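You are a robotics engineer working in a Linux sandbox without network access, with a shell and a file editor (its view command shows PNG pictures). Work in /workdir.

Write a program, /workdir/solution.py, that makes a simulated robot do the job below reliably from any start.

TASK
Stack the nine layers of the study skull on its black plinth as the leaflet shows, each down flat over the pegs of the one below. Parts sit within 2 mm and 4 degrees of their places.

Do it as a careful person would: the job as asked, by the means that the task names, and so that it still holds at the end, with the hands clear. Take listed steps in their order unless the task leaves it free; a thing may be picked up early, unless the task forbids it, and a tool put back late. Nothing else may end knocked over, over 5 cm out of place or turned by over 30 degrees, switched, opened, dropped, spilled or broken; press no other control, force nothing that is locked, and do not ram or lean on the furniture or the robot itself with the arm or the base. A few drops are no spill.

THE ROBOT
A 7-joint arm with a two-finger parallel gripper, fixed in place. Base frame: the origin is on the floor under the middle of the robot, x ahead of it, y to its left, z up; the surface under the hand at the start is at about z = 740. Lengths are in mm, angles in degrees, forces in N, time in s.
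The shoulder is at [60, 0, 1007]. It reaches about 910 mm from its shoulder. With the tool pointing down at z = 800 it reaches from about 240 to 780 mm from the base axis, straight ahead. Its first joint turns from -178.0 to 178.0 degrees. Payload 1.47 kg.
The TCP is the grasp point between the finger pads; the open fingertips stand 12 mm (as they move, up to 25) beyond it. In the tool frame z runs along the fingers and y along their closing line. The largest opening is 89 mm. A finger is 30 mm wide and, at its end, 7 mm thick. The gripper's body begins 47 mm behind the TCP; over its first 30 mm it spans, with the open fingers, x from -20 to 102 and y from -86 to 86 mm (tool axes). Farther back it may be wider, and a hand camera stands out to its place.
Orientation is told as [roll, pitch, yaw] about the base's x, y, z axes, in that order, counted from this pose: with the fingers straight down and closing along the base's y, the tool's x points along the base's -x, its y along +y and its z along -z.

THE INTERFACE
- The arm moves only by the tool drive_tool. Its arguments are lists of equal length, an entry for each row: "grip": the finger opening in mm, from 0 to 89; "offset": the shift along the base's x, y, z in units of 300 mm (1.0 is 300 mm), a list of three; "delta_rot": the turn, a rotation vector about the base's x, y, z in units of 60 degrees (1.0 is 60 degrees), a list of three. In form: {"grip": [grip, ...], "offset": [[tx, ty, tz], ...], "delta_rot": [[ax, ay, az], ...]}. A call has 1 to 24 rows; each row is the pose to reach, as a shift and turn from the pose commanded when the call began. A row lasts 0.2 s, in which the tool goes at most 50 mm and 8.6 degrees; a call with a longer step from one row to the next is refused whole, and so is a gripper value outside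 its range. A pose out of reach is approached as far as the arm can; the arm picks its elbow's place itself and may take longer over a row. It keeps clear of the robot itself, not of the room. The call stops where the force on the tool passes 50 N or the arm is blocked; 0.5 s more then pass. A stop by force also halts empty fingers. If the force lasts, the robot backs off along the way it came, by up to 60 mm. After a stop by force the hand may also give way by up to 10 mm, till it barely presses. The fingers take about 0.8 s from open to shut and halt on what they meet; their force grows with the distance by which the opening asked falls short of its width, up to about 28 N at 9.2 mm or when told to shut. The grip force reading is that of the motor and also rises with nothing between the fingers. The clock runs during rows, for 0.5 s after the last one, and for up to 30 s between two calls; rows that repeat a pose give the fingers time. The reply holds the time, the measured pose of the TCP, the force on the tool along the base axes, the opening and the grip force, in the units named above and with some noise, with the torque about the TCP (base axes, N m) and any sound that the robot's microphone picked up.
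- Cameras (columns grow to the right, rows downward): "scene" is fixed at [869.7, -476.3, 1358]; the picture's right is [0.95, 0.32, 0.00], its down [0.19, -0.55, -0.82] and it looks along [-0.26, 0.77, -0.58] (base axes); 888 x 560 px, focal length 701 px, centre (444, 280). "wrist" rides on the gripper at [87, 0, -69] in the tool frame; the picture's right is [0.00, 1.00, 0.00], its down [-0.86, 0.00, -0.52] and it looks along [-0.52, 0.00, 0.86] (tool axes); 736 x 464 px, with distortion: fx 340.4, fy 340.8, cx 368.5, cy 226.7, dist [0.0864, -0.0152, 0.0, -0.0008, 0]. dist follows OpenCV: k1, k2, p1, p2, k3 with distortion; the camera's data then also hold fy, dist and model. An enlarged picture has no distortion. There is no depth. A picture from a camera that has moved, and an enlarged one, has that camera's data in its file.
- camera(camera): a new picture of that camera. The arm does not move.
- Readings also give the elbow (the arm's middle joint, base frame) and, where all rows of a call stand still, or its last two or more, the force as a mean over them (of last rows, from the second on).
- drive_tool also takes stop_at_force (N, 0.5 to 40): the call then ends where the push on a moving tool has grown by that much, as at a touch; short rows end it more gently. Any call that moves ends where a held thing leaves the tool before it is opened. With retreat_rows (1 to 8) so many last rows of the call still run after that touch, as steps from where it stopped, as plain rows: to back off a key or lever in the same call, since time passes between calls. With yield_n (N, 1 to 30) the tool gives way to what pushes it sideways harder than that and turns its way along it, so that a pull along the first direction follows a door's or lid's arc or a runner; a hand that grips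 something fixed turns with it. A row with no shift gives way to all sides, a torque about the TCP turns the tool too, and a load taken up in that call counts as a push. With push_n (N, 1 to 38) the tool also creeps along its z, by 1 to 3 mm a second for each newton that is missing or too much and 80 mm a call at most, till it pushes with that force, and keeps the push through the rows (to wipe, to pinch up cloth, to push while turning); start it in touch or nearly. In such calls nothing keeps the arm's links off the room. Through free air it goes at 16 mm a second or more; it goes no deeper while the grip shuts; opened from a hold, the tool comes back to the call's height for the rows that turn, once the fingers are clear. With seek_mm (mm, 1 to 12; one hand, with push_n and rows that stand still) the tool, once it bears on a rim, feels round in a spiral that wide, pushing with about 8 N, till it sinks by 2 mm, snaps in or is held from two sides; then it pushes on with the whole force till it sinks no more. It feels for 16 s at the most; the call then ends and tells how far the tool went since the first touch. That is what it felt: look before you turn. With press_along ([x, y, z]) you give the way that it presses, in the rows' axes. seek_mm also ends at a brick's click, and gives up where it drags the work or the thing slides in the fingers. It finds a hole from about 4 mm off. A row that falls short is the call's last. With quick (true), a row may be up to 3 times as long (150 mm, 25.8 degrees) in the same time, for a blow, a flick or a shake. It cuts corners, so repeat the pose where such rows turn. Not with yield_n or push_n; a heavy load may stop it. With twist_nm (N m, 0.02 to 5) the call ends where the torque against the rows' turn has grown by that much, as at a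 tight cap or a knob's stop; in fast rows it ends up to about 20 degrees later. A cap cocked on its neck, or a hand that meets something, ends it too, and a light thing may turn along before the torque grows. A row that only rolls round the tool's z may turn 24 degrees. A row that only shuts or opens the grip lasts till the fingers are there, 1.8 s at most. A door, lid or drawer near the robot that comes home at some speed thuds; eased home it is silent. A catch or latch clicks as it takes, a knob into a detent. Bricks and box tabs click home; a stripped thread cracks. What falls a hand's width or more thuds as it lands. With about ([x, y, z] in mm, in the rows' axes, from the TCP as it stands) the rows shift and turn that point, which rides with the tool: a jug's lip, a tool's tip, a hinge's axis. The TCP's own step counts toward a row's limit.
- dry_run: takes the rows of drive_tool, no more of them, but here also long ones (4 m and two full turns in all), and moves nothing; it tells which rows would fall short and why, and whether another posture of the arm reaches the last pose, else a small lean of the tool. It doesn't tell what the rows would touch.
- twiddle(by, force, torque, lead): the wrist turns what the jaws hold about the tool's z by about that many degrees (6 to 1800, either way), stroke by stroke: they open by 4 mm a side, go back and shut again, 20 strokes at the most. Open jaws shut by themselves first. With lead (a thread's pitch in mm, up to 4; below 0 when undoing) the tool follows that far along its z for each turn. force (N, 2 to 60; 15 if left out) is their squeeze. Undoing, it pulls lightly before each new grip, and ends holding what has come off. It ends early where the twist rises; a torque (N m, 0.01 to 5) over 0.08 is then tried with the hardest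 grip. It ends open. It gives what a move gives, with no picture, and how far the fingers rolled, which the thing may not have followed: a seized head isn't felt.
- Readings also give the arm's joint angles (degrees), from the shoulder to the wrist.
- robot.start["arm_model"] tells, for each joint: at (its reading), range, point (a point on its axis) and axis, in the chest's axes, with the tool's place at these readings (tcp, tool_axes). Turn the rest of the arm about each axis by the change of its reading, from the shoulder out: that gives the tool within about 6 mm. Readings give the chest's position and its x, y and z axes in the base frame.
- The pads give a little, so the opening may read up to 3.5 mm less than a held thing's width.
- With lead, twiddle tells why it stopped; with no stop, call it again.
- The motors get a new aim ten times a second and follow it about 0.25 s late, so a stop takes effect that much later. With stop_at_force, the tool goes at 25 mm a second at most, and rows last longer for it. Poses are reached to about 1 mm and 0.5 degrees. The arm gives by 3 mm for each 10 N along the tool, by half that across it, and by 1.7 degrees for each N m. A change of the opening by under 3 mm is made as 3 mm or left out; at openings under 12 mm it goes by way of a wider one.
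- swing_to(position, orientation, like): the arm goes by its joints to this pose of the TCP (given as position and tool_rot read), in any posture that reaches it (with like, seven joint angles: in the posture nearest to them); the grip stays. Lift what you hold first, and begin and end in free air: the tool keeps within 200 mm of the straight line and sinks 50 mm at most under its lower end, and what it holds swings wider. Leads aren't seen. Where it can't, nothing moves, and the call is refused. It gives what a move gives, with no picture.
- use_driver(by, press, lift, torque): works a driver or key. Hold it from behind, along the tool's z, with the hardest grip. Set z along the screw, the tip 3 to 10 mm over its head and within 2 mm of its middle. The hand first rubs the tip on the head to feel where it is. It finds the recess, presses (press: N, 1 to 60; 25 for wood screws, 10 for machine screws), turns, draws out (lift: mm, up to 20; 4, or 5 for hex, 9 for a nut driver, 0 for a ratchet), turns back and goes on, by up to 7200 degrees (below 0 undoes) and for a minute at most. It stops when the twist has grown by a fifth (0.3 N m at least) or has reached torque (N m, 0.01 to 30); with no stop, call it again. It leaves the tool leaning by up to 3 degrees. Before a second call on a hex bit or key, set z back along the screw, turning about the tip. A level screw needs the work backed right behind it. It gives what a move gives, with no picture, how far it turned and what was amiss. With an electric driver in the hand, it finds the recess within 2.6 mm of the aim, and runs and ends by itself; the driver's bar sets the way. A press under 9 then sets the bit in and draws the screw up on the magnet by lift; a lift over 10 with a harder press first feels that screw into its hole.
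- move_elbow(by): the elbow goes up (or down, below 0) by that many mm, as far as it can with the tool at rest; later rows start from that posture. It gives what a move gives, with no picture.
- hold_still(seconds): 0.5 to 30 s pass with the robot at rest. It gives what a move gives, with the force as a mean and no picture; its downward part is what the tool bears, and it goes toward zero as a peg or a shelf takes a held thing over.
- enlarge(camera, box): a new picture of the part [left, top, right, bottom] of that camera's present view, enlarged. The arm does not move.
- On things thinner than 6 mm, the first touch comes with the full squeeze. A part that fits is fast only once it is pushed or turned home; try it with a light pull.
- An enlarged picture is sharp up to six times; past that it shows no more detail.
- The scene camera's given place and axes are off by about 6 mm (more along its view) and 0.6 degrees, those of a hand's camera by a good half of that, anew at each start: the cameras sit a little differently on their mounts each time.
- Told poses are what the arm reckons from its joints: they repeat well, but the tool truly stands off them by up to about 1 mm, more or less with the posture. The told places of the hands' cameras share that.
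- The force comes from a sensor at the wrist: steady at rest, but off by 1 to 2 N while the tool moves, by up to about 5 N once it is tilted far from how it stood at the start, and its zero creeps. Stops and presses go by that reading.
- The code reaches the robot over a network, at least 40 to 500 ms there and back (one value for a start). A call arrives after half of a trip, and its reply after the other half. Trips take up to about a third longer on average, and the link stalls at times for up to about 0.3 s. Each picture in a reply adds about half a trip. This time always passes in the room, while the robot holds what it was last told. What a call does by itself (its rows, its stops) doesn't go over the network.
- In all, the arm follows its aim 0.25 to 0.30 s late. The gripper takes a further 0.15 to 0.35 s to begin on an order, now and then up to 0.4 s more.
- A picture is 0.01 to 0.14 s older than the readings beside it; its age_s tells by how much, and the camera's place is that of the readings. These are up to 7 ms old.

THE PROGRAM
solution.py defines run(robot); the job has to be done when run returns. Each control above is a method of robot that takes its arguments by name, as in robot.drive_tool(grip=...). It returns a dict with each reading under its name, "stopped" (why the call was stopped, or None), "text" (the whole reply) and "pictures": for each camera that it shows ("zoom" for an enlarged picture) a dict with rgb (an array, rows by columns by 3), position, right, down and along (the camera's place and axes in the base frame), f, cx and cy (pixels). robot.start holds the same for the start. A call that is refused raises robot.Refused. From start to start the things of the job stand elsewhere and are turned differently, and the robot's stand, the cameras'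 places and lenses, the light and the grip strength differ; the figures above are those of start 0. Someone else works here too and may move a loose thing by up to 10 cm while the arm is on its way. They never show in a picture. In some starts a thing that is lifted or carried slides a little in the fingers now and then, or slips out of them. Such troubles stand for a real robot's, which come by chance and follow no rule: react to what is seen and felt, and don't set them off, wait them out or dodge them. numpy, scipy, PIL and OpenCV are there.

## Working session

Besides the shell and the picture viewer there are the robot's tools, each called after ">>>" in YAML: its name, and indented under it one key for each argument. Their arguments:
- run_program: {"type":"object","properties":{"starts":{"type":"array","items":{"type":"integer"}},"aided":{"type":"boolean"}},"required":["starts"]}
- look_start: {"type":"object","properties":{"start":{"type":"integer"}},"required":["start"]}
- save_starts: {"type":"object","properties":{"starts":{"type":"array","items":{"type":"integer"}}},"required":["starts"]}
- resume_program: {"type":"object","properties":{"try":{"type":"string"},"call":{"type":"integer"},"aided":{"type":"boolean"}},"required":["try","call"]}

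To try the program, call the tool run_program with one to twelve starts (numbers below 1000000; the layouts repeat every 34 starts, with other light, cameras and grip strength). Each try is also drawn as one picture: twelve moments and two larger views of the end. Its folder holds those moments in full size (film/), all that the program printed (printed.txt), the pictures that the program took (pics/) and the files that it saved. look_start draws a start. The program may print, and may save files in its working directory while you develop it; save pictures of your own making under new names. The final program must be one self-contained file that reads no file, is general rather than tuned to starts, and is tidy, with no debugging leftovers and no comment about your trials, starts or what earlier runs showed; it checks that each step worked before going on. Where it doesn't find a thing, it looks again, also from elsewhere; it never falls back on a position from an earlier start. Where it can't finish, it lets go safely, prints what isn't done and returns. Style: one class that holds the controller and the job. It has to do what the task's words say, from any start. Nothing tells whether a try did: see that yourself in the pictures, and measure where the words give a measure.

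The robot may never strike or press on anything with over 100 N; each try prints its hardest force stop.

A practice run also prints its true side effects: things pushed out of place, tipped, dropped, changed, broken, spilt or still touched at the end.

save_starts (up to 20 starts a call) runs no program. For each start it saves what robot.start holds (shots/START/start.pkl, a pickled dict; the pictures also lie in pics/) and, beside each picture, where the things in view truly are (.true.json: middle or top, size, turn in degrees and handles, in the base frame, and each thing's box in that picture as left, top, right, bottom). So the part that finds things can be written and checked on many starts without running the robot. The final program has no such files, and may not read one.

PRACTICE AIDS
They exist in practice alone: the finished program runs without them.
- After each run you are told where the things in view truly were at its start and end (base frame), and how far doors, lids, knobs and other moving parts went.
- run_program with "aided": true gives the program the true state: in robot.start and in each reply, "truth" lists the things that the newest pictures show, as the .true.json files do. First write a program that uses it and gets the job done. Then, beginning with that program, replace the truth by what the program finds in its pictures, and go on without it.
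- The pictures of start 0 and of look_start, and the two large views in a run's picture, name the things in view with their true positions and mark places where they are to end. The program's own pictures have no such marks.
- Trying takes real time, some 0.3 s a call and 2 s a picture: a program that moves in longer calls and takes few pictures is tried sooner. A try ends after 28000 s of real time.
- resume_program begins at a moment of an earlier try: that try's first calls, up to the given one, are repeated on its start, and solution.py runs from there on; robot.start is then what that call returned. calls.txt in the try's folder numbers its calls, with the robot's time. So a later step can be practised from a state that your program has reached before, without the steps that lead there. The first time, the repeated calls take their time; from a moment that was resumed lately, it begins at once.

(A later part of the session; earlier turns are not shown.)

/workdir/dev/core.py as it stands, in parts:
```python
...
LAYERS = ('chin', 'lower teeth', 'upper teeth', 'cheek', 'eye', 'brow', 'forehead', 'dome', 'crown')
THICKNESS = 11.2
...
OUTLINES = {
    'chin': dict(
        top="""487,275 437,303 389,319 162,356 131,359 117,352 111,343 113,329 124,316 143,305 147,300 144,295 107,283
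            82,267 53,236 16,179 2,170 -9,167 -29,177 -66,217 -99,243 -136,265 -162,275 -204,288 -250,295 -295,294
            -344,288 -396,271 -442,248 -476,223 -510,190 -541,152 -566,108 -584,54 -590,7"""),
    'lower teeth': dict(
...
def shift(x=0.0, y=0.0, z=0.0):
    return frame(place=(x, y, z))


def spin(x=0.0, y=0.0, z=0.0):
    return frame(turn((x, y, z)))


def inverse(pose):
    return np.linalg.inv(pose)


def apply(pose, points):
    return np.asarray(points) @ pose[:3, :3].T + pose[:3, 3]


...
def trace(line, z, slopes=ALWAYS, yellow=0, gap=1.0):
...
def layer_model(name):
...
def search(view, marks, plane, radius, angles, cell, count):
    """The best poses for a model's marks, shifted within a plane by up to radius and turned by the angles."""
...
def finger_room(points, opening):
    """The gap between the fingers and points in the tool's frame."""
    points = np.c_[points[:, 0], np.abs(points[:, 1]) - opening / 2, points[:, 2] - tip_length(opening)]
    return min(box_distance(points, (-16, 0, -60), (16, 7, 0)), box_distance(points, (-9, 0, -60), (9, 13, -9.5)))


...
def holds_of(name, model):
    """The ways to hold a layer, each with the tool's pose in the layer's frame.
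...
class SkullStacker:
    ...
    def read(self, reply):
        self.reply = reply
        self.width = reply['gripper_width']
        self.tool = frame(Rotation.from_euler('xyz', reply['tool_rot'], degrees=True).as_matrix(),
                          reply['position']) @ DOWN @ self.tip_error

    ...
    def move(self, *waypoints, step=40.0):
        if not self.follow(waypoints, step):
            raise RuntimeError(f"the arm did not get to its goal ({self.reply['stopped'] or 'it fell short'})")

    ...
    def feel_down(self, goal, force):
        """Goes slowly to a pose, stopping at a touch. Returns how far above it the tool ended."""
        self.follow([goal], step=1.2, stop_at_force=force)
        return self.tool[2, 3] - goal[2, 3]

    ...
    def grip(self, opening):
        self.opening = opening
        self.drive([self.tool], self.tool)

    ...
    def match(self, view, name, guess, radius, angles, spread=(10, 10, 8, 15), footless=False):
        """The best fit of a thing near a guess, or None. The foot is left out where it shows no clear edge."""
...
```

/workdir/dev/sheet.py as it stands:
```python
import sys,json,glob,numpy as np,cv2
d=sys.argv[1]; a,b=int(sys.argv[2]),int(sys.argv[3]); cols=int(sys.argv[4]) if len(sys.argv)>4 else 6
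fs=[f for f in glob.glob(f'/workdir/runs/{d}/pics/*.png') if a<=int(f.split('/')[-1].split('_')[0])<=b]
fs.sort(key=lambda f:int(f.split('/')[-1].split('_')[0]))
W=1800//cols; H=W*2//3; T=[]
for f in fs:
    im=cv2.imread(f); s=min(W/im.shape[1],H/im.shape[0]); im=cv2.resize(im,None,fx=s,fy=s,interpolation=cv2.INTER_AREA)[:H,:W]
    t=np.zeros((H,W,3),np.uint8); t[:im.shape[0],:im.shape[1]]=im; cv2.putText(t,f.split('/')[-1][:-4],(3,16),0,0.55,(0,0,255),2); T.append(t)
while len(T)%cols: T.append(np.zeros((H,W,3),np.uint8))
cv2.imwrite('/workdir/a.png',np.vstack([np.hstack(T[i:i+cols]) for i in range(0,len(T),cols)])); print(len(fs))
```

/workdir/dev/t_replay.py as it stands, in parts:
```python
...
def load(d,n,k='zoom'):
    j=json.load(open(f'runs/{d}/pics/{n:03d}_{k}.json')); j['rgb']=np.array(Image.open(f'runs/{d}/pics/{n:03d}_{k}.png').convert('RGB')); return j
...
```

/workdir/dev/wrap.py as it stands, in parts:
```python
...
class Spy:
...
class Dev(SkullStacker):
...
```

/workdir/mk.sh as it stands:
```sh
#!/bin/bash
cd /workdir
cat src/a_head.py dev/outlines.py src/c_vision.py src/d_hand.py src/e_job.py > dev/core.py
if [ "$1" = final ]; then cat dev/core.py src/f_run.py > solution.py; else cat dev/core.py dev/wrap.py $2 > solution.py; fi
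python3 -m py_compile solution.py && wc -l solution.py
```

```bash
cd /workdir && python3 dev/sheet.py 028_start216 339 377 5 && cp a.png b.png && python3 - <<'E'
import json,glob,numpy as np
fs=sorted(glob.glob('/workdir/runs/028_start221/pics/*_zoom.json'),key=lambda f:int(f.split('/')[-1].split('_')[0]))
for f in fs[45:100]:
    j=json.load(open(f)); print(f.split('/')[-1][:-10],np.round(j['position']).astype(int).tolist(),round(np.degrees(np.arctan2(j['right'][1],j['right'][0])),1),end='; ')
E
sed -n 195,275p runs/028_start221/calls.txt | sed 's/ s drive_tool//' | tr '\n' ';'
```

```text
16
221 [493, 204, 1025] -124.2; 223 [385, 724, 896] -31.8; 231 [411, 398, 981] 55.7; 232 [411, 398, 981] 55.7; 234 [348, 303, 932] 55.4; 244 [494, 203, 1036] -124.0; 248 [215, 477, 895] -38.3; 256 [293, 199, 994] 55.9; 257 [293, 199, 994] 55.9; 259 [357, 294, 946] 56.1; 269 [493, 204, 1048] -124.1; 271 [500, 200, 976] -124.1; 294 [493, 204, 1047] -124.3; 297 [497, 198, 977] -124.8; 299 [492, 303, 1013] -54.9; 301 [360, 314, 1013] 44.9; 305 [458, 176, 1014] -154.9; 308 [452, 262, 1249] -56.1; 310 [541, 33, 1245] -86.4; 312 [273, 433, 1245] -26.2; 315 [474, -250, 1245] -121.0; 319 [-14, 477, 1245] 9.0; 321 [481, 282, 1234] -56.4; 324 [465, 595, 891] 14.7; 326 [542, 586, 1014] -39.5; 328 [412, 561, 1014] 60.5; 331 [544, 455, 1013] -139.4; 335 [513, 521, 939] 16.8; 337 [542, 583, 1013] -39.8; 339 [414, 559, 1014] 60.4; 342 [545, 453, 1014] -139.6; 347 [451, 261, 1249] -56.4; 350 [542, 33, 1245] -86.3; 352 [272, 433, 1245] -26.1; 355 [473, -250, 1245] -121.1; 358 [-14, 477, 1245] 8.5; 360 [480, 283, 1234] -56.1; 363 [463, 596, 889] 14.6; 365 [541, 585, 1013] -39.5; 367 [413, 561, 1014] 60.4; 370 [544, 454, 1013] -139.3; 375 [451, 262, 1248] -56.3; 378 [542, 32, 1245] -86.3; 380 [272, 433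, 1246] -26.2; 383 [472, -250, 1245] -121.4; 386 [-14, 476, 1245] 8.8; 388 [481, 282, 1234] -56.1; 391 [464, 595, 890] 14.1; 393 [542, 585, 1014] -39.7; 395 [412, 560, 1013] 60.8; 398 [544, 454, 1014] -139.6; 403 [450, 263, 1249] -56.3; 405 [542, 32, 1245] -86.3; 408 [273, 433, 1246] -26.4; 411 [472, -250, 1245] -121.0; 195 415.4;196 415.6 s enlarge;197 417.2;198 420.3;199 421.8;200 424.1;201 425.6;202 427.5;203 432.6;204 435.5;205 435.7 s enlarge;206 438.5;207 440.4 s swing_to;208 445.8;209 446.0 s enlarge;210 447.6;211 451.3;212 452.6;213 454.6;214 459.7;215 462.6;216 462.8 s enlarge;217 463.0 s enlarge;218 465.2;219 465.4 s enlarge;220 467.0;221 470.4;222 471.7;223 474.0;224 475.3;225 477.2;226 482.4;227 485.3;228 485.4 s enlarge;229 488.8;230 488.9 s enlarge;231 490.5;232 494.2;233 495.5;234 496.8;235 498.2;236 500.5;237 502.2;238 507.3;239 508.4;240 509.7;241 512.1;242 513.7;243 518.8;244 519.9;245 521.0;246 523.3;247 525.0;248 530.6;249 532.4;250 534.2;251 536.5;252 536.7 s enlarge;253 540.0;254 540.2 s enlarge;255 545.2;256 545.4 s enlarge;257 555.7;258 555.8 s enlarge;259 566.6;260 569.7;261 569.9 s enlarge;262 580.8;263 582.3;264 582.5 s enlarge;265 586.1;266 586.3 s enlarge;267 591.3;268 591.4 s enlarge;269 596.9;270 598.4;271 598.5 s enlarge;272 604.0;273 606.5;274 606.7 s enlarge;275 612.0;
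```

View /workdir/b.png

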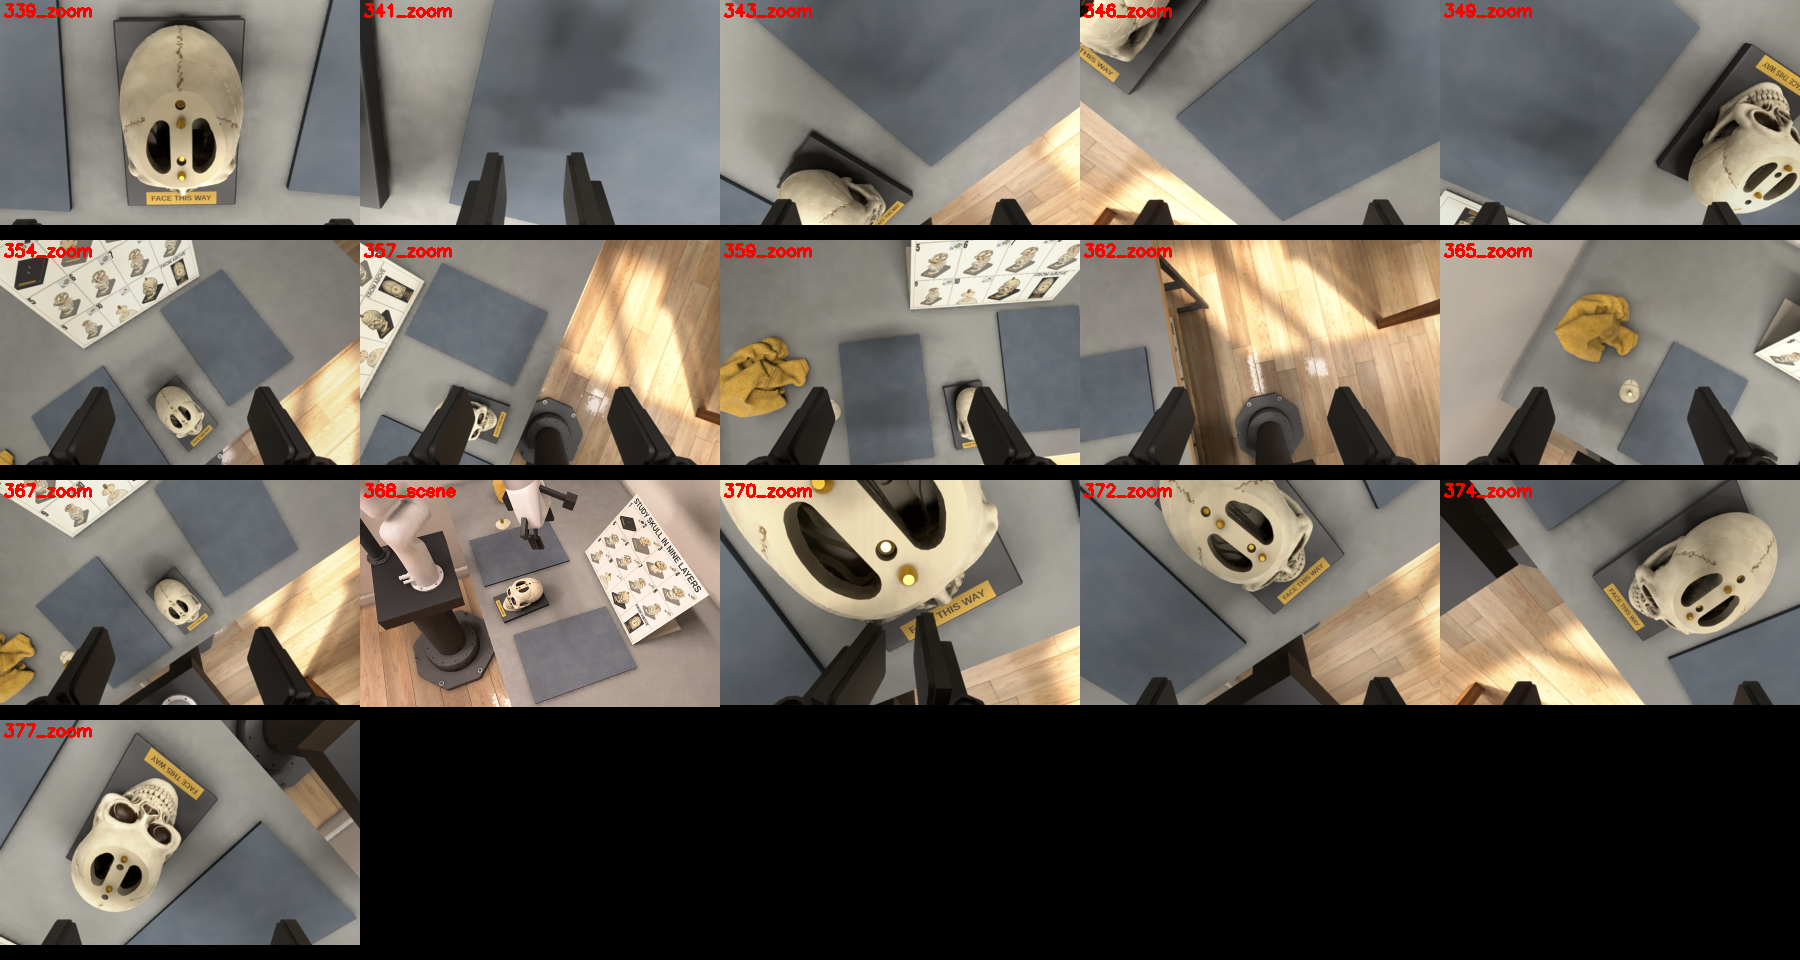

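```bash
cd /workdir && cat > dev/x_hang.py <<'E'

def run(robot):
    spy=Spy(robot); d=Dev.__new__(Dev); spy.job=d; d.robot=spy; d.tip_error=np.eye(4); d.held=None; d.read(robot.start); d.opening=0
    print(robot.start['text'])
    def T():
        r=spy.enlarge(camera='wrist',box=[150,100,590,464]); t=spy.truth.get('dome'); print('   dome',t['centre'],t.get('yaw'),t.get('tilt'))
    def P(w): print(w,d.reply['position'],d.reply['tool_rot'],'F',d.reply['force'],'T',d.reply['wrist_torque'],'w',d.width,'ff',d.reply['finger_force'])
    T(); w=d.width
    d.grip(max(17,w+3.8)); P('open'); T()
    d.move(shift(z=26)@d.tool,step=5); P('up'); T()
    for o in (20,23):
        d.grip(o); P('open'); T()
E
./mk.sh dev dev/x_hang.py; python3 - <<'E'
import sys; sys.path.insert(0,'/workdir/dev')
from core import *
for n in LAYERS[1:8]:
    h=sorted([h for h in holds_of(n,layer_model(n)) if h.firm],key=lambda h:h.cost)
    model=layer_model(n); outline = model[(model[:, 7] == 0) & (np.abs(model[:, 1]) > 5), :2]
    walls = np.vstack([np.c_[outline, np.full(len(outline), z)] for z in (3, 7, THICKNESS)])
    print(n,len(h),h[0].x,h[0].opening,[ (w,round(finger_room(apply(inverse(h[0].tool),walls),w),1)) for w in (15,16,17,18,20,22,24)])
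E
grep -h -A14 "measure_held dome" runs/027_start10[0-5]/trace.txt | grep -A5 "feel_down left [678]" | grep -E "^   \." | awk '{for(i=1;i<=NF;i++) if($i=="w") printf "%s ",$(i+1)} END{print ""}'
```

```text
1296 solution.py
lower teeth 33 -16.5 18 [(15, np.float64(0.0)), (16, np.float64(0.3)), (17, np.float64(0.8)), (18, np.float64(1.2)), (20, np.float64(0.6)), (22, np.float64(0.2)), (24, np.float64(-0.6))]
upper teeth 158 -14 20 [(15, np.float64(0.5)), (16, np.float64(1.0)), (17, np.float64(1.5)), (18, np.float64(2.0)), (20, np.float64(2.3)), (22, np.float64(1.5)), (24, np.float64(0.5))]
cheek 173 -4 22 [(15, np.float64(0.4)), (16, np.float64(0.9)), (17, np.float64(1.4)), (18, np.float64(1.9)), (20, np.float64(2.9)), (22, np.float64(3.9)), (24, np.float64(3.7))]
eye 176 -12 24 [(15, np.float64(0.5)), (16, np.float64(1.0)), (17, np.float64(1.5)), (18, np.float64(2.0)), (20, np.float64(3.0)), (22, np.float64(4.0)), (24, np.float64(5.0))]
brow 158 0 24 [(15, np.float64(0.4)), (16, np.float64(0.9)), (17, np.float64(1.4)), (18, np.float64(1.9)), (20, np.float64(2.9)), (22, np.float64(3.9)), (24, np.float64(4.9))]
forehead 126 -14 24 [(15, np.float64(0.4)), (16, np.float64(0.9)), (17, np.float64(1.4)), (18, np.float64(1.9)), (20, np.float64(2.9)), (22, np.float64(3.9)), (24, np.float64(4.9))]
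dome 34 9.3 18 [(15, np.float64(-0.1)), (16, np.float64(0.3)), (17, np.float64(0.6)), (18, np.float64(1.0)), (20, np.float64(0.2)), (22, np.float64(-0.4)), (24, np.float64(-0.8))]
17.9 17.9 0.0 88.5 88.5 18.7 18.7 0.0 88.7 88.7 18.9 18.9 0.0 88.8 88.8 19.1 19.1 0.0 88.4 88.4 18.9 18.9 0.0 88.7 88.7 18.9 18.9 0.0 88.7 88.7 
```

>>> resume_program:
  try: "028_start221"
  call: 234
  aided: true

```text
start 221: the program ran to its end; ended at 504 s after 9 calls; force stops 0; side effects: ls layer8 is still touched; picture: runs/030_start221/film.png
truly, at the start (base frame, mm): skull plinth middle [436.0, 242.0, 751.0], turned 56.0 degrees; chin layer middle [541.0, 94.0, 757.0], turned -44.0 degrees; lower teeth layer middle [389.0, 497.0, 757.0], turned -39.0 degrees; upper teeth layer middle [771.0, 152.0, 757.0], turned -55.0 degrees; cheek layer middle [663.0, 221.0, 757.0], turned -44.0 degrees; eye layer middle [279.0, 362.0, 757.0], turned -39.0 degrees; brow layer middle [627.0, -31.0, 757.0], turned 126.0 degrees; forehead layer middle [340.0, 643.0, 757.0], turned -32.0 degrees; dome layer middle [166.0, 409.0, 756.0], turned -39.0 degrees; crown layer middle [181.0, 551.0, 759.0], turned 119.0 degrees; layer board middle [644.0, 116.0, 744.0], turned -44.0 degrees
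truly, at the end (base frame, mm): skull plinth middle [436.0, 242.0, 751.0], turned 56.0 degrees; chin layer middle [437.0, 241.0, 765.0], turned 56.0 degrees; lower teeth layer middle [430.0, 246.0, 776.0], turned 56.0 degrees; upper teeth layer middle [426.0, 249.0, 787.0], turned 56.0 degrees; cheek layer middle [423.0, 252.0, 799.0], turned 56.0 degrees; eye layer middle [420.0, 254.0, 810.0], turned 56.0 degrees; brow layer middle [421.0, 254.0, 821.0], turned 56.0 degrees; forehead layer middle [419.0, 256.0, 832.0], turned 56.0 degrees; dome layer middle [422.0, 255.0, 869.0], turned 56.0 degrees; crown layer middle [181.0, 551.0, 759.0], turned 119.0 degrees; layer board middle [644.0, 116.0, 744.0], turned -44.0 degrees; skull board middle [289.0, 467.0, 744.0], turned -39.0 degrees; skull leaflet middle [717.0, 527.0, 873.0], turned -51.0 degrees
clock: 496.8
position: [427.9, 247.6, 864.4]
tool_rot: [-0.5, 0.3, 145.6]
force: [-0.3, 0.5, -0.2]
mean force: [-0.23, 0.65, 0.01]
wrist_torque: [-0.09, -0.04, 0.0]
gripper_width: 14.8
finger_force: 28.3
joint angles: [36.1, 3.0, -2.2, 131.8, 0.0, 44.7, 68.4]
elbow: [116.0, 38.0, 1297.0]
joints allow a turn about the tool's z of: [100.0, -240.0]
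chest position: [0.0, -0.0, 1007.0]
chest axes: [[1.0, 0.0, 0.0], [0.0, 1.0, 0.0], [0.0, 0.0, 1.0]]
   dome [421.0, 253.0, 843.0] 55.0 1
open [427.9, 247.6, 864.2] [-0.4, 0.3, 145.6] F [-0.4, 0.5, -0.5] T [-0.09, -0.05, 0.0] w 18.4 ff 0.0
   dome [422.0, 254.0, 843.0] 56.0 1
up [427.8, 247.5, 890.1] [-0.5, 0.3, 145.6] F [-0.4, 0.5, -1.3] T [-0.09, -0.08, -0.01] w 18.4 ff 0.0
   dome [422.0, 254.0, 869.0] 56.0 0
open [427.7, 247.5, 890.0] [-0.4, 0.3, 145.6] F [-0.3, 0.5, -1.3] T [-0.08, -0.05, -0.01] w 18.4 ff 0.0
   dome [421.0, 254.0, 869.0] 56.0 0
open [427.7, 247.5, 889.8] [-0.4, 0.3, 145.6] F [-0.3, 0.6, -1.3] T [-0.1, -0.06, -0.01] w 22.1 ff 0.1
   dome [422.0, 255.0, 869.0] 56.0 0
```

```bash
cd /workdir && ls runs/030_start221/pics | tail -12; python3 dev/sheet.py 030_start221 0 2000 3; cat runs/030_start221/trace.txt | cut -c1-200
```

```text
277_zoom.json
277_zoom.png
279_zoom.json
279_zoom.png
281_zoom.json
281_zoom.png
283_zoom.json
283_zoom.png
285_zoom.json
285_zoom.png
5
   . 2 drive 1 498.4 [427.9, 247.6, 864.2] [-0.4, 0.3, 145.6] F [-0.4, 0.5, -0.5] w 18.4 ff 0.0 q [36, 3, -2, 132, 0, 45, 68]  mean force: [-0.3, 0.5, -0.33]
   . 4 drive 8 501.0 [427.8, 247.5, 890.1] [-0.5, 0.3, 145.6] F [-0.4, 0.5, -1.3] w 18.4 ff 0.0 q [36, 0, -2, 130, 0, 49, 68]  mean force: [-0.33, 0.48, -1.19]
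   T moved dome [422.0, 254.0, 843.0] 56.0 -> [422.0, 254.0, 869.0] 56.0 0
   . 6 drive 1 502.1 [427.7, 247.5, 890.0] [-0.4, 0.3, 145.6] F [-0.3, 0.5, -1.3] w 18.4 ff 0.0 q [36, 0, -2, 130, 0, 49, 68]  mean force: [-0.36, 0.54, -1.23]
   . 8 drive 1 503.6 [427.7, 247.5, 889.8] [-0.4, 0.3, 145.6] F [-0.3, 0.6, -1.3] w 22.1 ff 0.1 q [36, 0, -2, 130, 0, 49, 68]  mean force: [-0.36, 0.54, -1.22]
```

View /workdir/a.png

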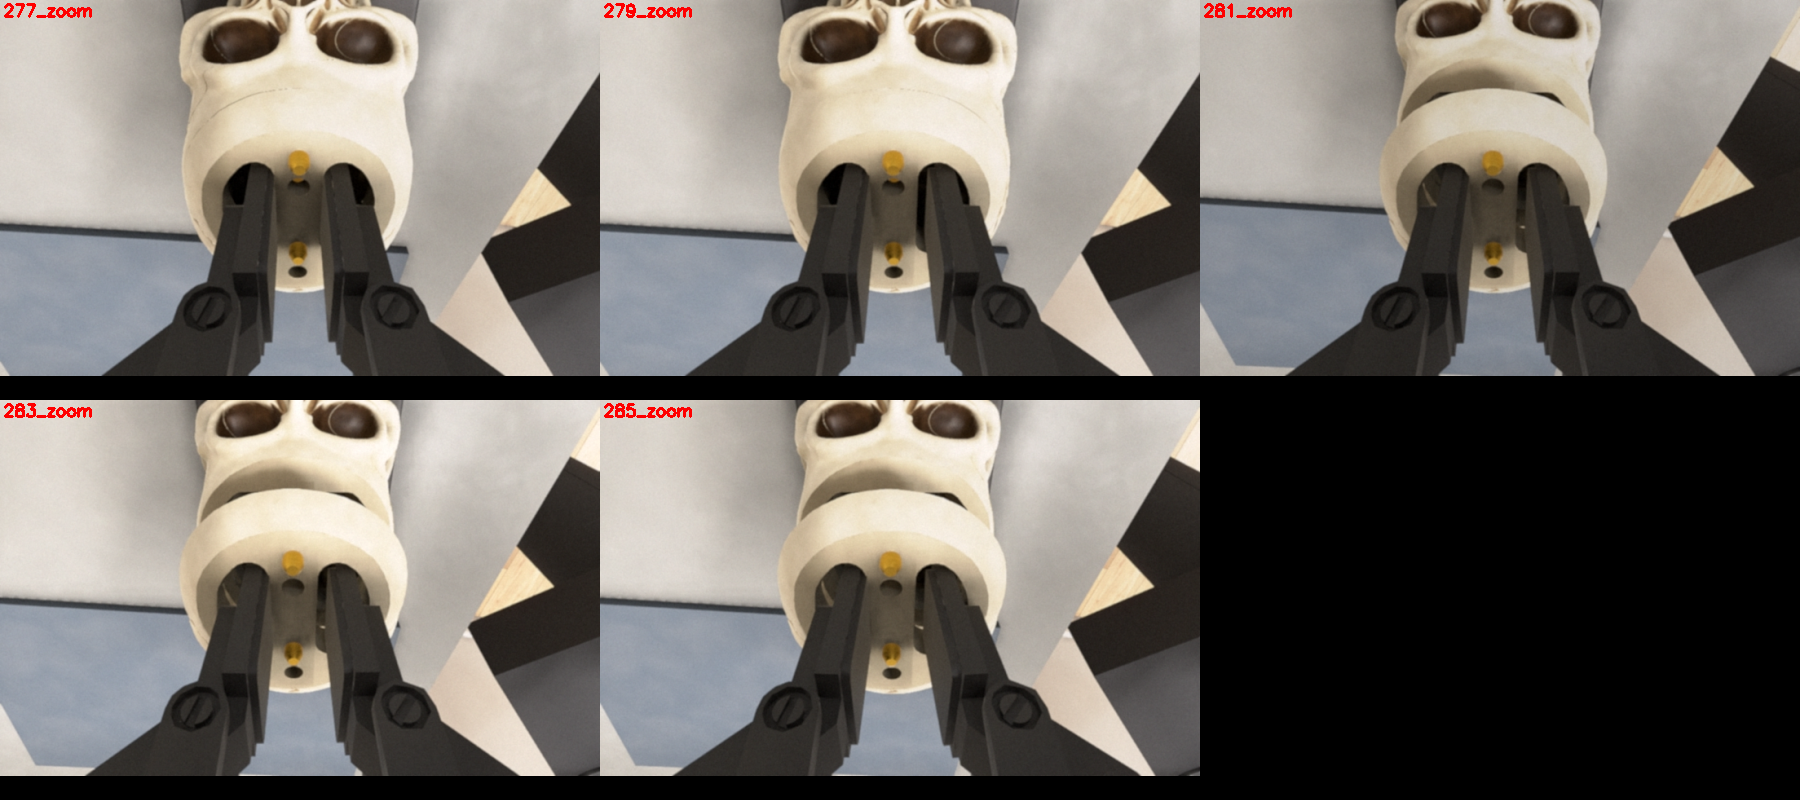

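```bash
cd /workdir && python3 - <<'E'
import sys; sys.path.insert(0,'/workdir/dev')
from core import *
for n in ('dome','lower teeth','upper teeth'):
  for piece in OUTLINES[n]['top'].split(';'):
    line=np.array([p.split(',') for p in piece.split()],float)/10
    if np.linalg.norm(line[0]-line[-1])>2: continue
    pts=trace(line,0,gap=0.05)[:,:2]
    if abs(pts[:,1]).min()>9: continue
    print(n,'y',pts[:,1].min().round(1),pts[:,1].max().round(1))
    o=[]
    for y in np.r_[7.3,7.6,8:24]:
        s=pts[abs(abs(pts[:,1])-y)<0.06,0]
        if len(s): o.append(f'{y}:{s.min():.1f}..{s.max():.1f}({np.ptp(s):.1f})')
    print('   ',' '.join(o))
E
cat > dev/x_hang.py <<'E'

def run(robot):
    spy=Spy(robot); d=Dev.__new__(Dev); spy.job=d; d.robot=spy; d.tip_error=np.eye(4); d.held=None; d.read(robot.start); d.opening=0
    def T():
        r=spy.enlarge(camera='wrist',box=[220,180,520,400]); t=spy.truth.get('dome'); print('   dome',t['centre'],t.get('yaw'),t.get('tilt'))
    def P(w): print(w,d.reply['position'],d.reply['tool_rot'],'F',d.reply['force'],'T',d.reply['wrist_torque'],'w',d.width,'ff',d.reply['finger_force'])
    T(); w=d.width
    for o in (20,24,28,32,21):
        d.grip(o); P('open'); T()
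    d.move(shift(z=26)@d.tool,step=5); P('up'); T()
E
./mk.sh dev dev/x_hang.py
```

```text
dome y -23.1 -6.9
    7.3:-6.0..24.4(30.4) 7.6:-6.6..25.1(31.6) 8.0:-7.3..25.7(33.0) 9.0:-8.2..26.8(35.0) 10.0:-8.8..27.5(36.3) 11.0:-9.3..27.8(37.2) 12.0:-9.4..28.0(37.4) 13.0:-9.4..27.9(37.4) 14.0:-9.3..27.8(37.1) 15.0:-8.8..27.3(36.1) 16.0:-8.1..26.6(34.7) 17.0:-7.0..25.9(32.9) 18.0:-5.6..25.0(30.6) 19.0:-4.1..23.5(27.7) 20.0:-2.1..22.0(24.1) 21.0:0.2..20.0(19.8) 22.0:3.3..17.6(14.4) 23.0:9.9..12.5(2.6)
dome y 7.2 23.3
    7.3:-6.3..24.3(30.7) 7.6:-7.2..24.9(32.1) 8.0:-8.0..25.6(33.6) 9.0:-9.1..26.8(35.9) 10.0:-9.8..27.5(37.3) 11.0:-10.2..27.8(38.1) 12.0:-10.5..28.0(38.5) 13.0:-10.4..28.1(38.5) 14.0:-10.4..27.9(38.2) 15.0:-9.9..27.5(37.4) 16.0:-9.3..27.1(36.4) 17.0:-8.3..26.1(34.5) 18.0:-6.5..24.9(31.5) 19.0:-4.4..23.8(28.1) 20.0:-2.3..22.6(24.8) 21.0:-0.1..20.7(20.8) 22.0:3.2..18.6(15.4) 23.0:7.6..12.7(5.1)
lower teeth y 7.0 22.3
    7.3:21.2..28.0(6.9) 7.6:20.5..28.8(8.2) 8.0:19.7..29.7(10.0) 9.0:18.8..30.6(11.8) 10.0:18.1..31.4(13.3) 11.0:17.7..31.7(14.0) 12.0:17.5..32.0(14.4) 13.0:17.4..32.0(14.6) 14.0:17.7..32.0(14.3) 15.0:18.2..31.9(13.8) 16.0:18.7..31.9(13.2) 17.0:19.4..31.9(12.5) 18.0:20.0..31.6(11.6) 19.0:20.6..31.2(10.6) 20.0:21.3..30.5(9.2) 21.0:22.3..29.4(7.1) 22.0:24.0..27.5(3.6)
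lower teeth y 7.1 23.4
    7.3:-31.6..-0.9(30.7) 7.6:-32.4..-0.4(32.0) 8.0:-33.3..0.3(33.5) 9.0:-34.3..1.3(35.6) 10.0:-35.0..2.0(37.0) 11.0:-35.3..2.3(37.6) 12.0:-35.5..2.6(38.1) 13.0:-35.5..2.5(38.0) 14.0:-35.3..2.4(37.7) 15.0:-35.0..2.0(36.9) 16.0:-34.3..1.3(35.7) 17.0:-33.4..0.5(34.0) 18.0:-32.1..-0.7(31.5) 19.0:-30.8..-1.9(28.9) 20.0:-29.2..-3.6(25.7) 21.0:-27.1..-5.2(21.9) 22.0:-24.8..-7.8(17.1) 23.0:-21.4..-11.6(9.8)
upper teeth y 7.0 29.7
    7.3:-53.7..17.2(70.9) 7.6:-54.5..17.9(72.4) 8.0:-55.1..18.6(73.7) 9.0:-56.2..19.6(75.8) 10.0:-56.9..20.3(77.3) 11.0:-57.3..20.8(78.1) 12.0:-57.5..20.9(78.4) 13.0:-57.6..21.0(78.5) 14.0:-57.3..20.9(78.1) 15.0:-57.0..20.5(77.5) 16.0:-56.4..19.9(76.4) 17.0:-55.7..18.9(74.7) 18.0:-55.0..17.0(72.0) 19.0:-54.2..13.1(67.3) 20.0:-53.2..9.1(62.3) 21.0:-51.9..-4.4(47.5) 22.0:-50.4..-5.8(44.5) 23.0:-48.9..-7.1(41.8)
1294 solution.py
```

>>> resume_program:
  try: "028_start221"
  call: 234
  aided: true

```text
start 221: the program ran to its end; ended at 508 s after 13 calls; force stops 0; side effects: ls layer8 is still touched; picture: runs/031_start221/film.png
truly, at the start (base frame, mm): skull plinth middle [436.0, 242.0, 751.0], turned 56.0 degrees; chin layer middle [541.0, 94.0, 757.0], turned -44.0 degrees; lower teeth layer middle [389.0, 497.0, 757.0], turned -39.0 degrees; upper teeth layer middle [771.0, 152.0, 757.0], turned -55.0 degrees; cheek layer middle [663.0, 221.0, 757.0], turned -44.0 degrees; eye layer middle [279.0, 362.0, 757.0], turned -39.0 degrees; brow layer middle [627.0, -31.0, 757.0], turned 126.0 degrees; forehead layer middle [340.0, 643.0, 757.0], turned -32.0 degrees; dome layer middle [166.0, 409.0, 756.0], turned -39.0 degrees; crown layer middle [181.0, 551.0, 759.0], turned 119.0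 degrees; layer board middle [644.0, 116.0, 744.0], turned -44.0 degrees
truly, at the end (base frame, mm): skull plinth middle [436.0, 242.0, 751.0], turned 56.0 degrees; chin layer middle [437.0, 241.0, 765.0], turned 56.0 degrees; lower teeth layer middle [430.0, 246.0, 776.0], turned 56.0 degrees; upper teeth layer middle [427.0, 249.0, 787.0], turned 56.0 degrees; cheek layer middle [423.0, 252.0, 799.0], turned 56.0 degrees; eye layer middle [420.0, 254.0, 810.0], turned 56.0 degrees; brow layer middle [420.0, 253.0, 821.0], turned 56.0 degrees; forehead layer middle [418.0, 255.0, 832.0], turned 56.0 degrees; dome layer middle [420.0, 253.0, 868.0], turned 56.0 degrees; crown layer middle [181.0, 551.0, 759.0], turned 119.0 degrees; layer board middle [644.0, 116.0, 744.0], turned -44.0 degrees; skull board middle [289.0, 467.0, 744.0], turned -39.0 degrees; skull leaflet middle [717.0, 527.0, 873.0], turned -51.0 degrees
   dome [421.0, 253.0, 843.0] 55.0 1
open [427.8, 247.6, 864.2] [-0.4, 0.3, 145.6] F [-0.5, 0.4, -0.5] T [-0.1, -0.05, -0.01] w 19.6 ff 0.0
   dome [422.0, 254.0, 843.0] 56.0 1
open [427.7, 247.4, 864.0] [-0.4, 0.3, 145.6] F [-0.6, -0.1, -0.7] T [-0.1, -0.03, 0.0] w 24.0 ff 0.0
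   dome [422.0, 254.0, 843.0] 56.0 0
open [427.7, 247.4, 863.9] [-0.3, 0.3, 145.6] F [-0.7, 0.2, -0.5] T [-0.11, -0.04, -0.01] w 28.8 ff 0.1
   dome [422.0, 255.0, 844.0] 56.0 0
open [427.8, 247.5, 864.0] [-0.4, 0.3, 145.6] F [-0.1, 0.9, 0.0] T [-0.1, -0.05, -0.01] w 32.9 ff 0.1
   dome [421.0, 253.0, 842.0] 56.0 0
open [427.8, 247.6, 864.1] [-0.4, 0.3, 145.5] F [-0.2, 1.0, -0.2] T [-0.08, -0.04, -0.02] w 21.6 ff 0.0
   dome [420.0, 253.0, 842.0] 56.0 0
up [427.6, 247.7, 890.3] [-0.4, 0.3, 145.6] F [0.2, 0.3, -0.8] T [-0.05, 0.01, -0.01] w 21.6 ff 0.0
   dome [420.0, 253.0, 868.0] 56.0 0
```

```bash
cd /workdir && python3 dev/sheet.py 031_start221 0 2000 3
```

```text
7
```

View /workdir/a.png

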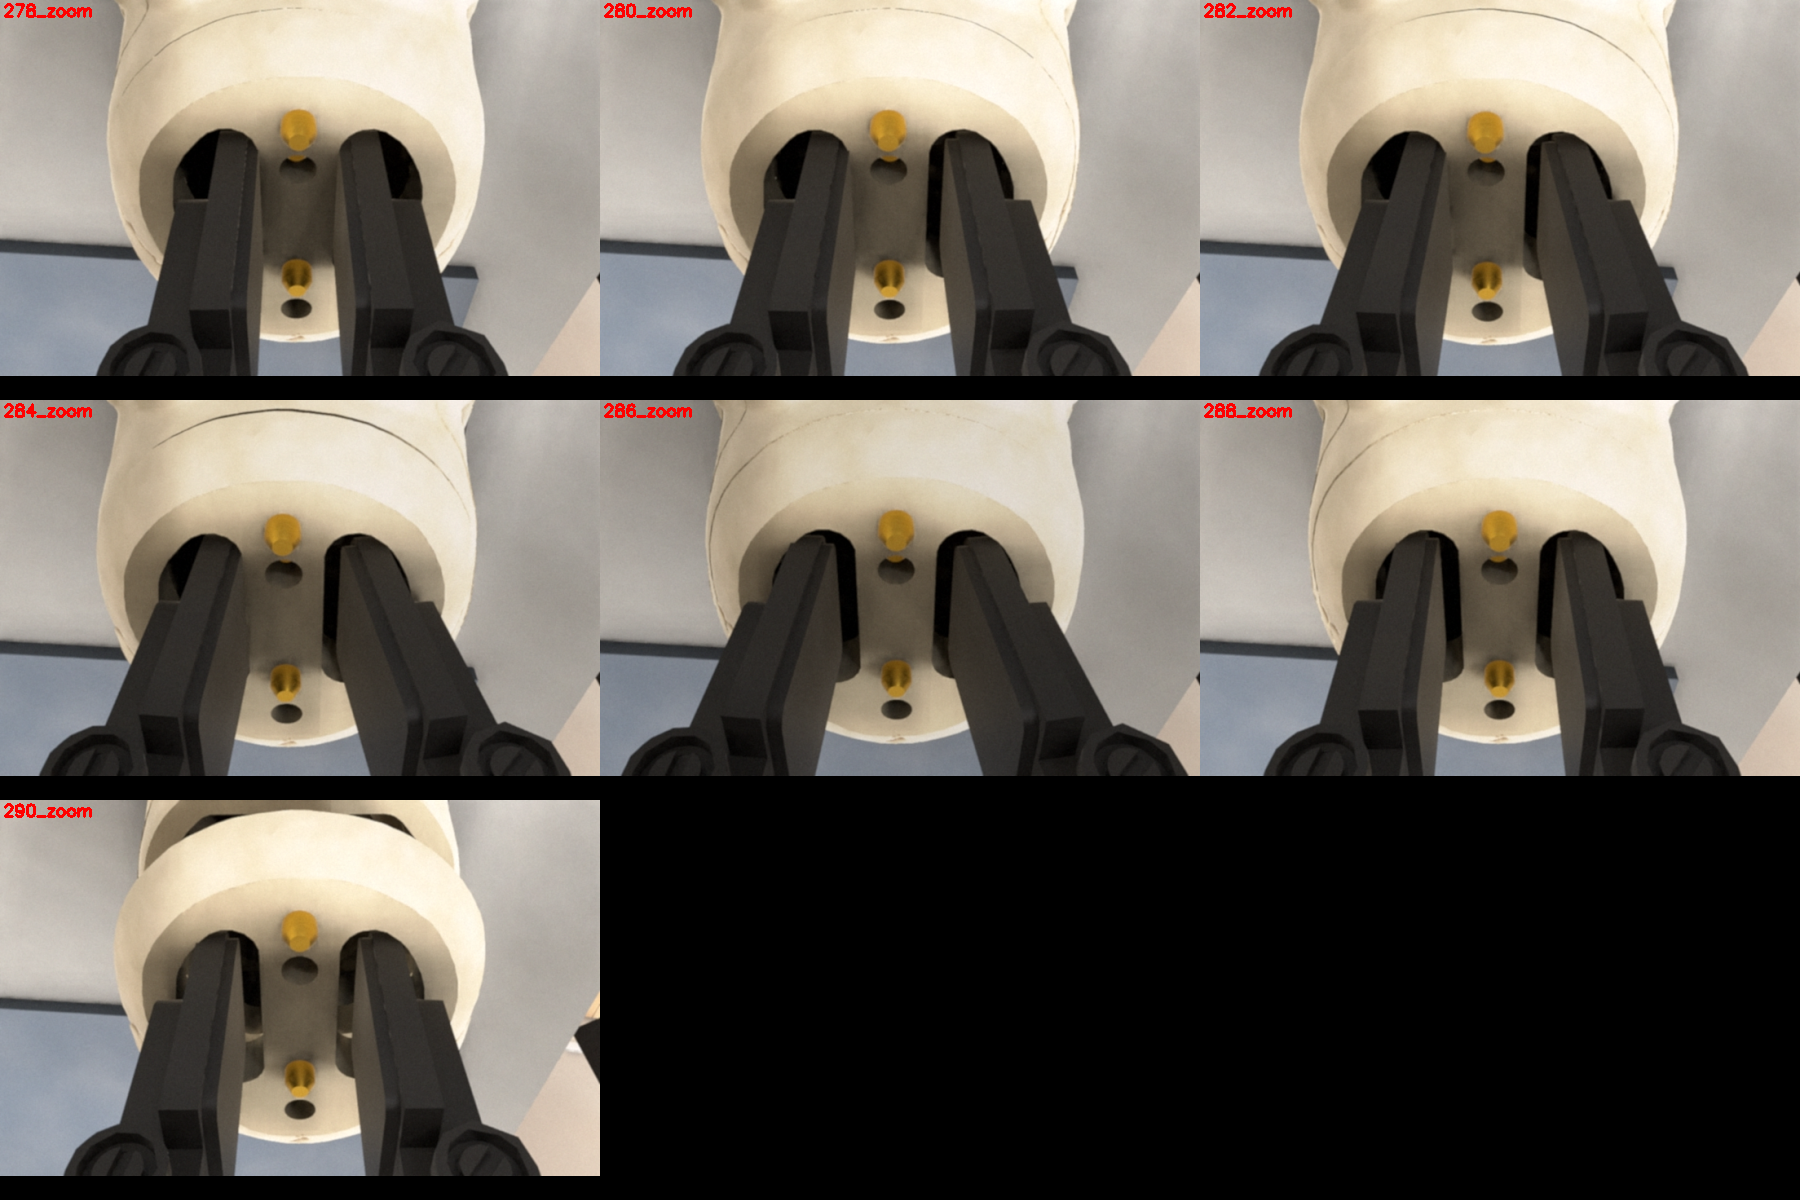

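```bash
cd /workdir && cat > dev/x_hang.py <<'E'

def run(robot):
    spy=Spy(robot); d=Dev.__new__(Dev); spy.job=d; d.robot=spy; d.tip_error=np.eye(4); d.held=None; d.read(robot.start); d.opening=0
    def T(w):
        r=spy.enlarge(camera='wrist',box=[220,180,520,400]); t=spy.truth.get('dome'); print(w,'w',d.width,'F',d.reply['force'],'dome',t['centre'],t.get('yaw'),t.get('tilt')); return t['centre'][2]>850
    down=d.tool
    def m1():
        d.grip(33); d.grip(18)
    def m2():
        d.grip(18.6); d.move(down@shift(0,3),down@shift(0,-3),down,step=1.5)
    def m3():
        d.grip(18.6); d.move(down@spin(z=5),down@spin(z=-5),down,step=1.5)
    for m in (m1,m2,m3):
        m(); T(m.__name__)
        d.move(shift(z=26)@down,step=5)
        if not T('up'): break
        d.grip(0); d.feel_down(down,4)
E
./mk.sh dev dev/x_hang.py; python3 - <<'E'
import glob,re,collections
R=collections.defaultdict(list)
for f in sorted(glob.glob('/workdir/runs/0[12]*/trace.txt')):
    L=open(f).read().split('\n'); name=None
    for i,l in enumerate(L):
        if l.startswith('PICK'): name=l[5:]
        m=re.match(r' HOLD x (\S+) pitch (\d+) .*firm True direct (\w+)',l)
        if m and name in('dome','lower teeth','upper teeth'):
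            for k in L[i+1:i+6]:
                w=re.search(r' w (\S+) ff (\S+)',k)
                if w and float(w[2])>10: R[name,int(m[2]),m[3]].append(float(w[1])); break
import numpy as np
for k in sorted(R): print(k,len(R[k]),np.percentile(R[k],[0,25,50,75,100]).round(1))
E
```

```text
1301 solution.py
('dome', 0, 'True') 58 [ 0.  14.8 14.8 14.9 15.2]
('dome', 8, 'True') 2 [14.7 14.7 14.8 14.8 14.8]
('dome', 16, 'True') 1 [14.1 14.1 14.1 14.1 14.1]
('dome', 24, 'False') 1 [13.9 13.9 13.9 13.9 13.9]
('dome', 30, 'False') 1 [14.1 14.1 14.1 14.1 14.1]
('lower teeth', 0, 'False') 2 [14.8 14.9 15.  15.  15.1]
('lower teeth', 0, 'True') 55 [14.7 14.9 15.1 15.2 15.6]
('lower teeth', 8, 'True') 4 [14.8 14.8 15.  15.2 15.3]
('lower teeth', 16, 'True') 2 [14.4 14.4 14.4 14.5 14.5]
('upper teeth', 0, 'True') 41 [13.9 14.  14.  14.  14.1]
('upper teeth', 8, 'False') 1 [14.5 14.5 14.5 14.5 14.5]
('upper teeth', 8, 'True') 9 [13.9 13.9 13.9 14.  14.1]
('upper teeth', 16, 'False') 4 [13.9 13.9 14.  14.  14. ]
('upper teeth', 16, 'True') 11 [13.9 13.9 14.  14.  14.1]
('upper teeth', 24, 'False') 2 [14. 14. 14. 14. 14.]
('upper teeth', 30, 'False') 5 [14.  14.  14.  14.4 14.4]
('upper teeth', 36, 'False') 3 [14.  14.  14.1 14.1 14.1]
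```

>>> resume_program:
  try: "028_start221"
  call: 234
  aided: true

```text
start 221: the program ran to its end; ended at 532 s after 21 calls; force stops 0; side effects: none; picture: runs/032_start221/film.png
truly, at the start (base frame, mm): skull plinth middle [436.0, 242.0, 751.0], turned 56.0 degrees; chin layer middle [541.0, 94.0, 757.0], turned -44.0 degrees; lower teeth layer middle [389.0, 497.0, 757.0], turned -39.0 degrees; upper teeth layer middle [771.0, 152.0, 757.0], turned -55.0 degrees; cheek layer middle [663.0, 221.0, 757.0], turned -44.0 degrees; eye layer middle [279.0, 362.0, 757.0], turned -39.0 degrees; brow layer middle [627.0, -31.0, 757.0], turned 126.0 degrees; forehead layer middle [340.0, 643.0, 757.0], turned -32.0 degrees; dome layer middle [166.0, 409.0, 756.0], turned -39.0 degrees; crown layer middle [181.0, 551.0, 759.0], turned 119.0 degrees; layer board middle [644.0, 116.0, 744.0], turned -44.0 degrees
truly, at the end (base frame, mm): skull plinth middle [436.0, 242.0, 751.0], turned 56.0 degrees; chin layer middle [437.0, 242.0, 765.0], turned 56.0 degrees; lower teeth layer middle [431.0, 247.0, 776.0], turned 56.0 degrees; upper teeth layer middle [427.0, 250.0, 787.0], turned 56.0 degrees; cheek layer middle [423.0, 253.0, 799.0], turned 56.0 degrees; eye layer middle [420.0, 254.0, 810.0], turned 56.0 degrees; brow layer middle [421.0, 253.0, 821.0], turned 57.0 degrees; forehead layer middle [418.0, 255.0, 832.0], turned 57.0 degrees; dome layer middle [420.0, 253.0, 842.0], turned 57.0 degrees; crown layer middle [181.0, 551.0, 759.0], turned 119.0 degrees; layer board middle [644.0, 116.0, 744.0], turned -44.0 degrees; skull board middle [289.0, 467.0, 744.0], turned -39.0 degrees; skull leaflet middle [717.0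, 527.0, 873.0], turned -51.0 degrees
m1 w 16.8 F [-0.3, 0.2, -0.9] dome [421.0, 255.0, 843.0] 56.0 1
up w 16.8 F [-0.4, 0.0, -0.8] dome [422.0, 254.0, 868.0] 56.0 1
m2 w 18.4 F [-0.4, 0.4, -1.0] dome [422.0, 254.0, 843.0] 56.0 1
up w 18.4 F [-0.2, 1.0, -0.7] dome [421.0, 254.0, 869.0] 56.0 1
m3 w 18.8 F [-0.4, 1.1, -0.2] dome [421.0, 253.0, 842.0] 56.0 0
up w 18.8 F [0.0, 0.3, -0.7] dome [420.0, 253.0, 842.0] 57.0 0
```

```bash
cd /workdir && df -h . | tail -1; ls -d runs/0*/pics | wc -l; ls runs/0*/pics/000_scene.json | cut -d_ -f1 | sort | uniq -c; sed -i 's/Pool(4)/Pool(2)/' dev/t_surv.py; time python3 dev/t_surv.py 'runs/02[78]_*' crown,dome
```

```text
/dev/vda        252G  4.3G   77G   6% /
29
     12 runs/027
     12 runs/028
      1 runs/029
027_start100 {'crown': [0.91, 0.7, 0.97, 0.62, -2], 'dome': [0.97, 0.54, 0.86, 0.35, 0]}
027_start101 {'crown': [0.99, 0.67, 0.99, 0.53, 0], 'dome': [0.98, 0.51, 0.95, 0.5, 1]}
027_start102 {'crown': [0.89, 0.58, 0.98, 0.58, -3], 'dome': [0.97, 0.51, 0.77, 0.4, 0]}
027_start103 {'crown': [1.0, 0.6, 0.99, 0.65, -1], 'dome': [1.0, 0.5, 0.98, 0.57, 0]}
027_start104 {'crown': [0.87, 0.62, 0, 0.61, -5], 'dome': [0.92, 0.51, 0, 0.48, 0]}
027_start105 {'crown': [1.0, 0.53, 0.87, 0.56, -1], 'dome': [0.98, 0.49, 0.94, 0.48, -1]}
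027_start106 {'crown': [1.0, 0.68, 0.99, 0.65, 0], 'dome': [0.97, 0.49, 0.93, 0.36, 1]}
027_start107 {'crown': [1.0, 0.56, 0.99, 0.7, -1], 'dome': [1.0, 0.5, 0.36, 0.54, 0]}
027_start108 {'crown': [0.91, 0.65, 0, 0.65, 0], 'dome': [0.95, 0.52, 1.0, 0.49, -2]}
027_start109 {'crown': [0.78, 0.66, 0.82, 0.72, 0], 'dome': [0.98, 0.54, 0.88, 0.43, 1]}
027_start110 {'crown': [1.0, 0.5, 0.96, 0.57, -2], 'dome': [1.0, 0.44, 0.93, 0.41, -1]}
027_start111 {'crown': [1.0, 0.66, 0.91, 0.63, -2], 'dome': [1.0, 0.47, 0.99, 0.5, 0]}
028_start214 {'crown': [1.0, 0.6, 1.0, 0.6, 0], 'dome': [0.98, 0.5, 0.92, 0.52, 0]}
028_start215 {'crown': [1.0, 0.61, 0.98, 0.58, -1], 'dome': [0.99, 0.5, 0.94, 0.51, 0]}
028_start216 {'crown': [0.85, 0.59, 0, 0.52, 0], 'dome': [0.97, 0.51, 1.0, 0.49, 0]}
028_start217 {'crown': [0.9, 0.64, 0.99, 0.57, 0], 'dome': [1.0, 0.51, 0.95, 0.5, -1]}
028_start218 {'crown': [1.0, 0.66, 1.0, 0.65, -2], 'dome': [0.95, 0.51, 0.95, 0.53, -1]}
028_start219 {'crown': [1.0, 0.58, 0.99, 0.63, 1], 'dome': [1.0, 0.52, 0.92, 0.5, 0]}
028_start220 {'crown': [1.0, 0.62, 1.0, 0.75, 0], 'dome': [0.99, 0.52, 0.53, 0.48, 0]}
028_start221 {'crown': [0.96, 0.67, 0.88, 0.65, 7], 'dome': [0.97, 0.56, 0.97, 0.5, 1]}
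028_start222 {'crown': [1.0, 0.5, 0.96, 0.61, 0], 'dome': [1.0, 0.5, 0.97, 0.47, 0]}
028_start223 {'crown': [0.9, 0.61, 0.93, 0.59, 4], 'dome': [0.97, 0.52, 0.95, 0.5, -1]}
028_start224 {'crown': [1.0, 0.63, 0, 0.72, 1], 'dome': [1.0, 0.49, 0.9, 0.58, 0]}
028_start225 {'crown': [0.9, 0.57, 0.92, 0.64, -2], 'dome': [1.0, 0.5, 0.9, 0.48, 0]}
real	1m20.424s
user	2m32.851s
sys	0m0.894s
```

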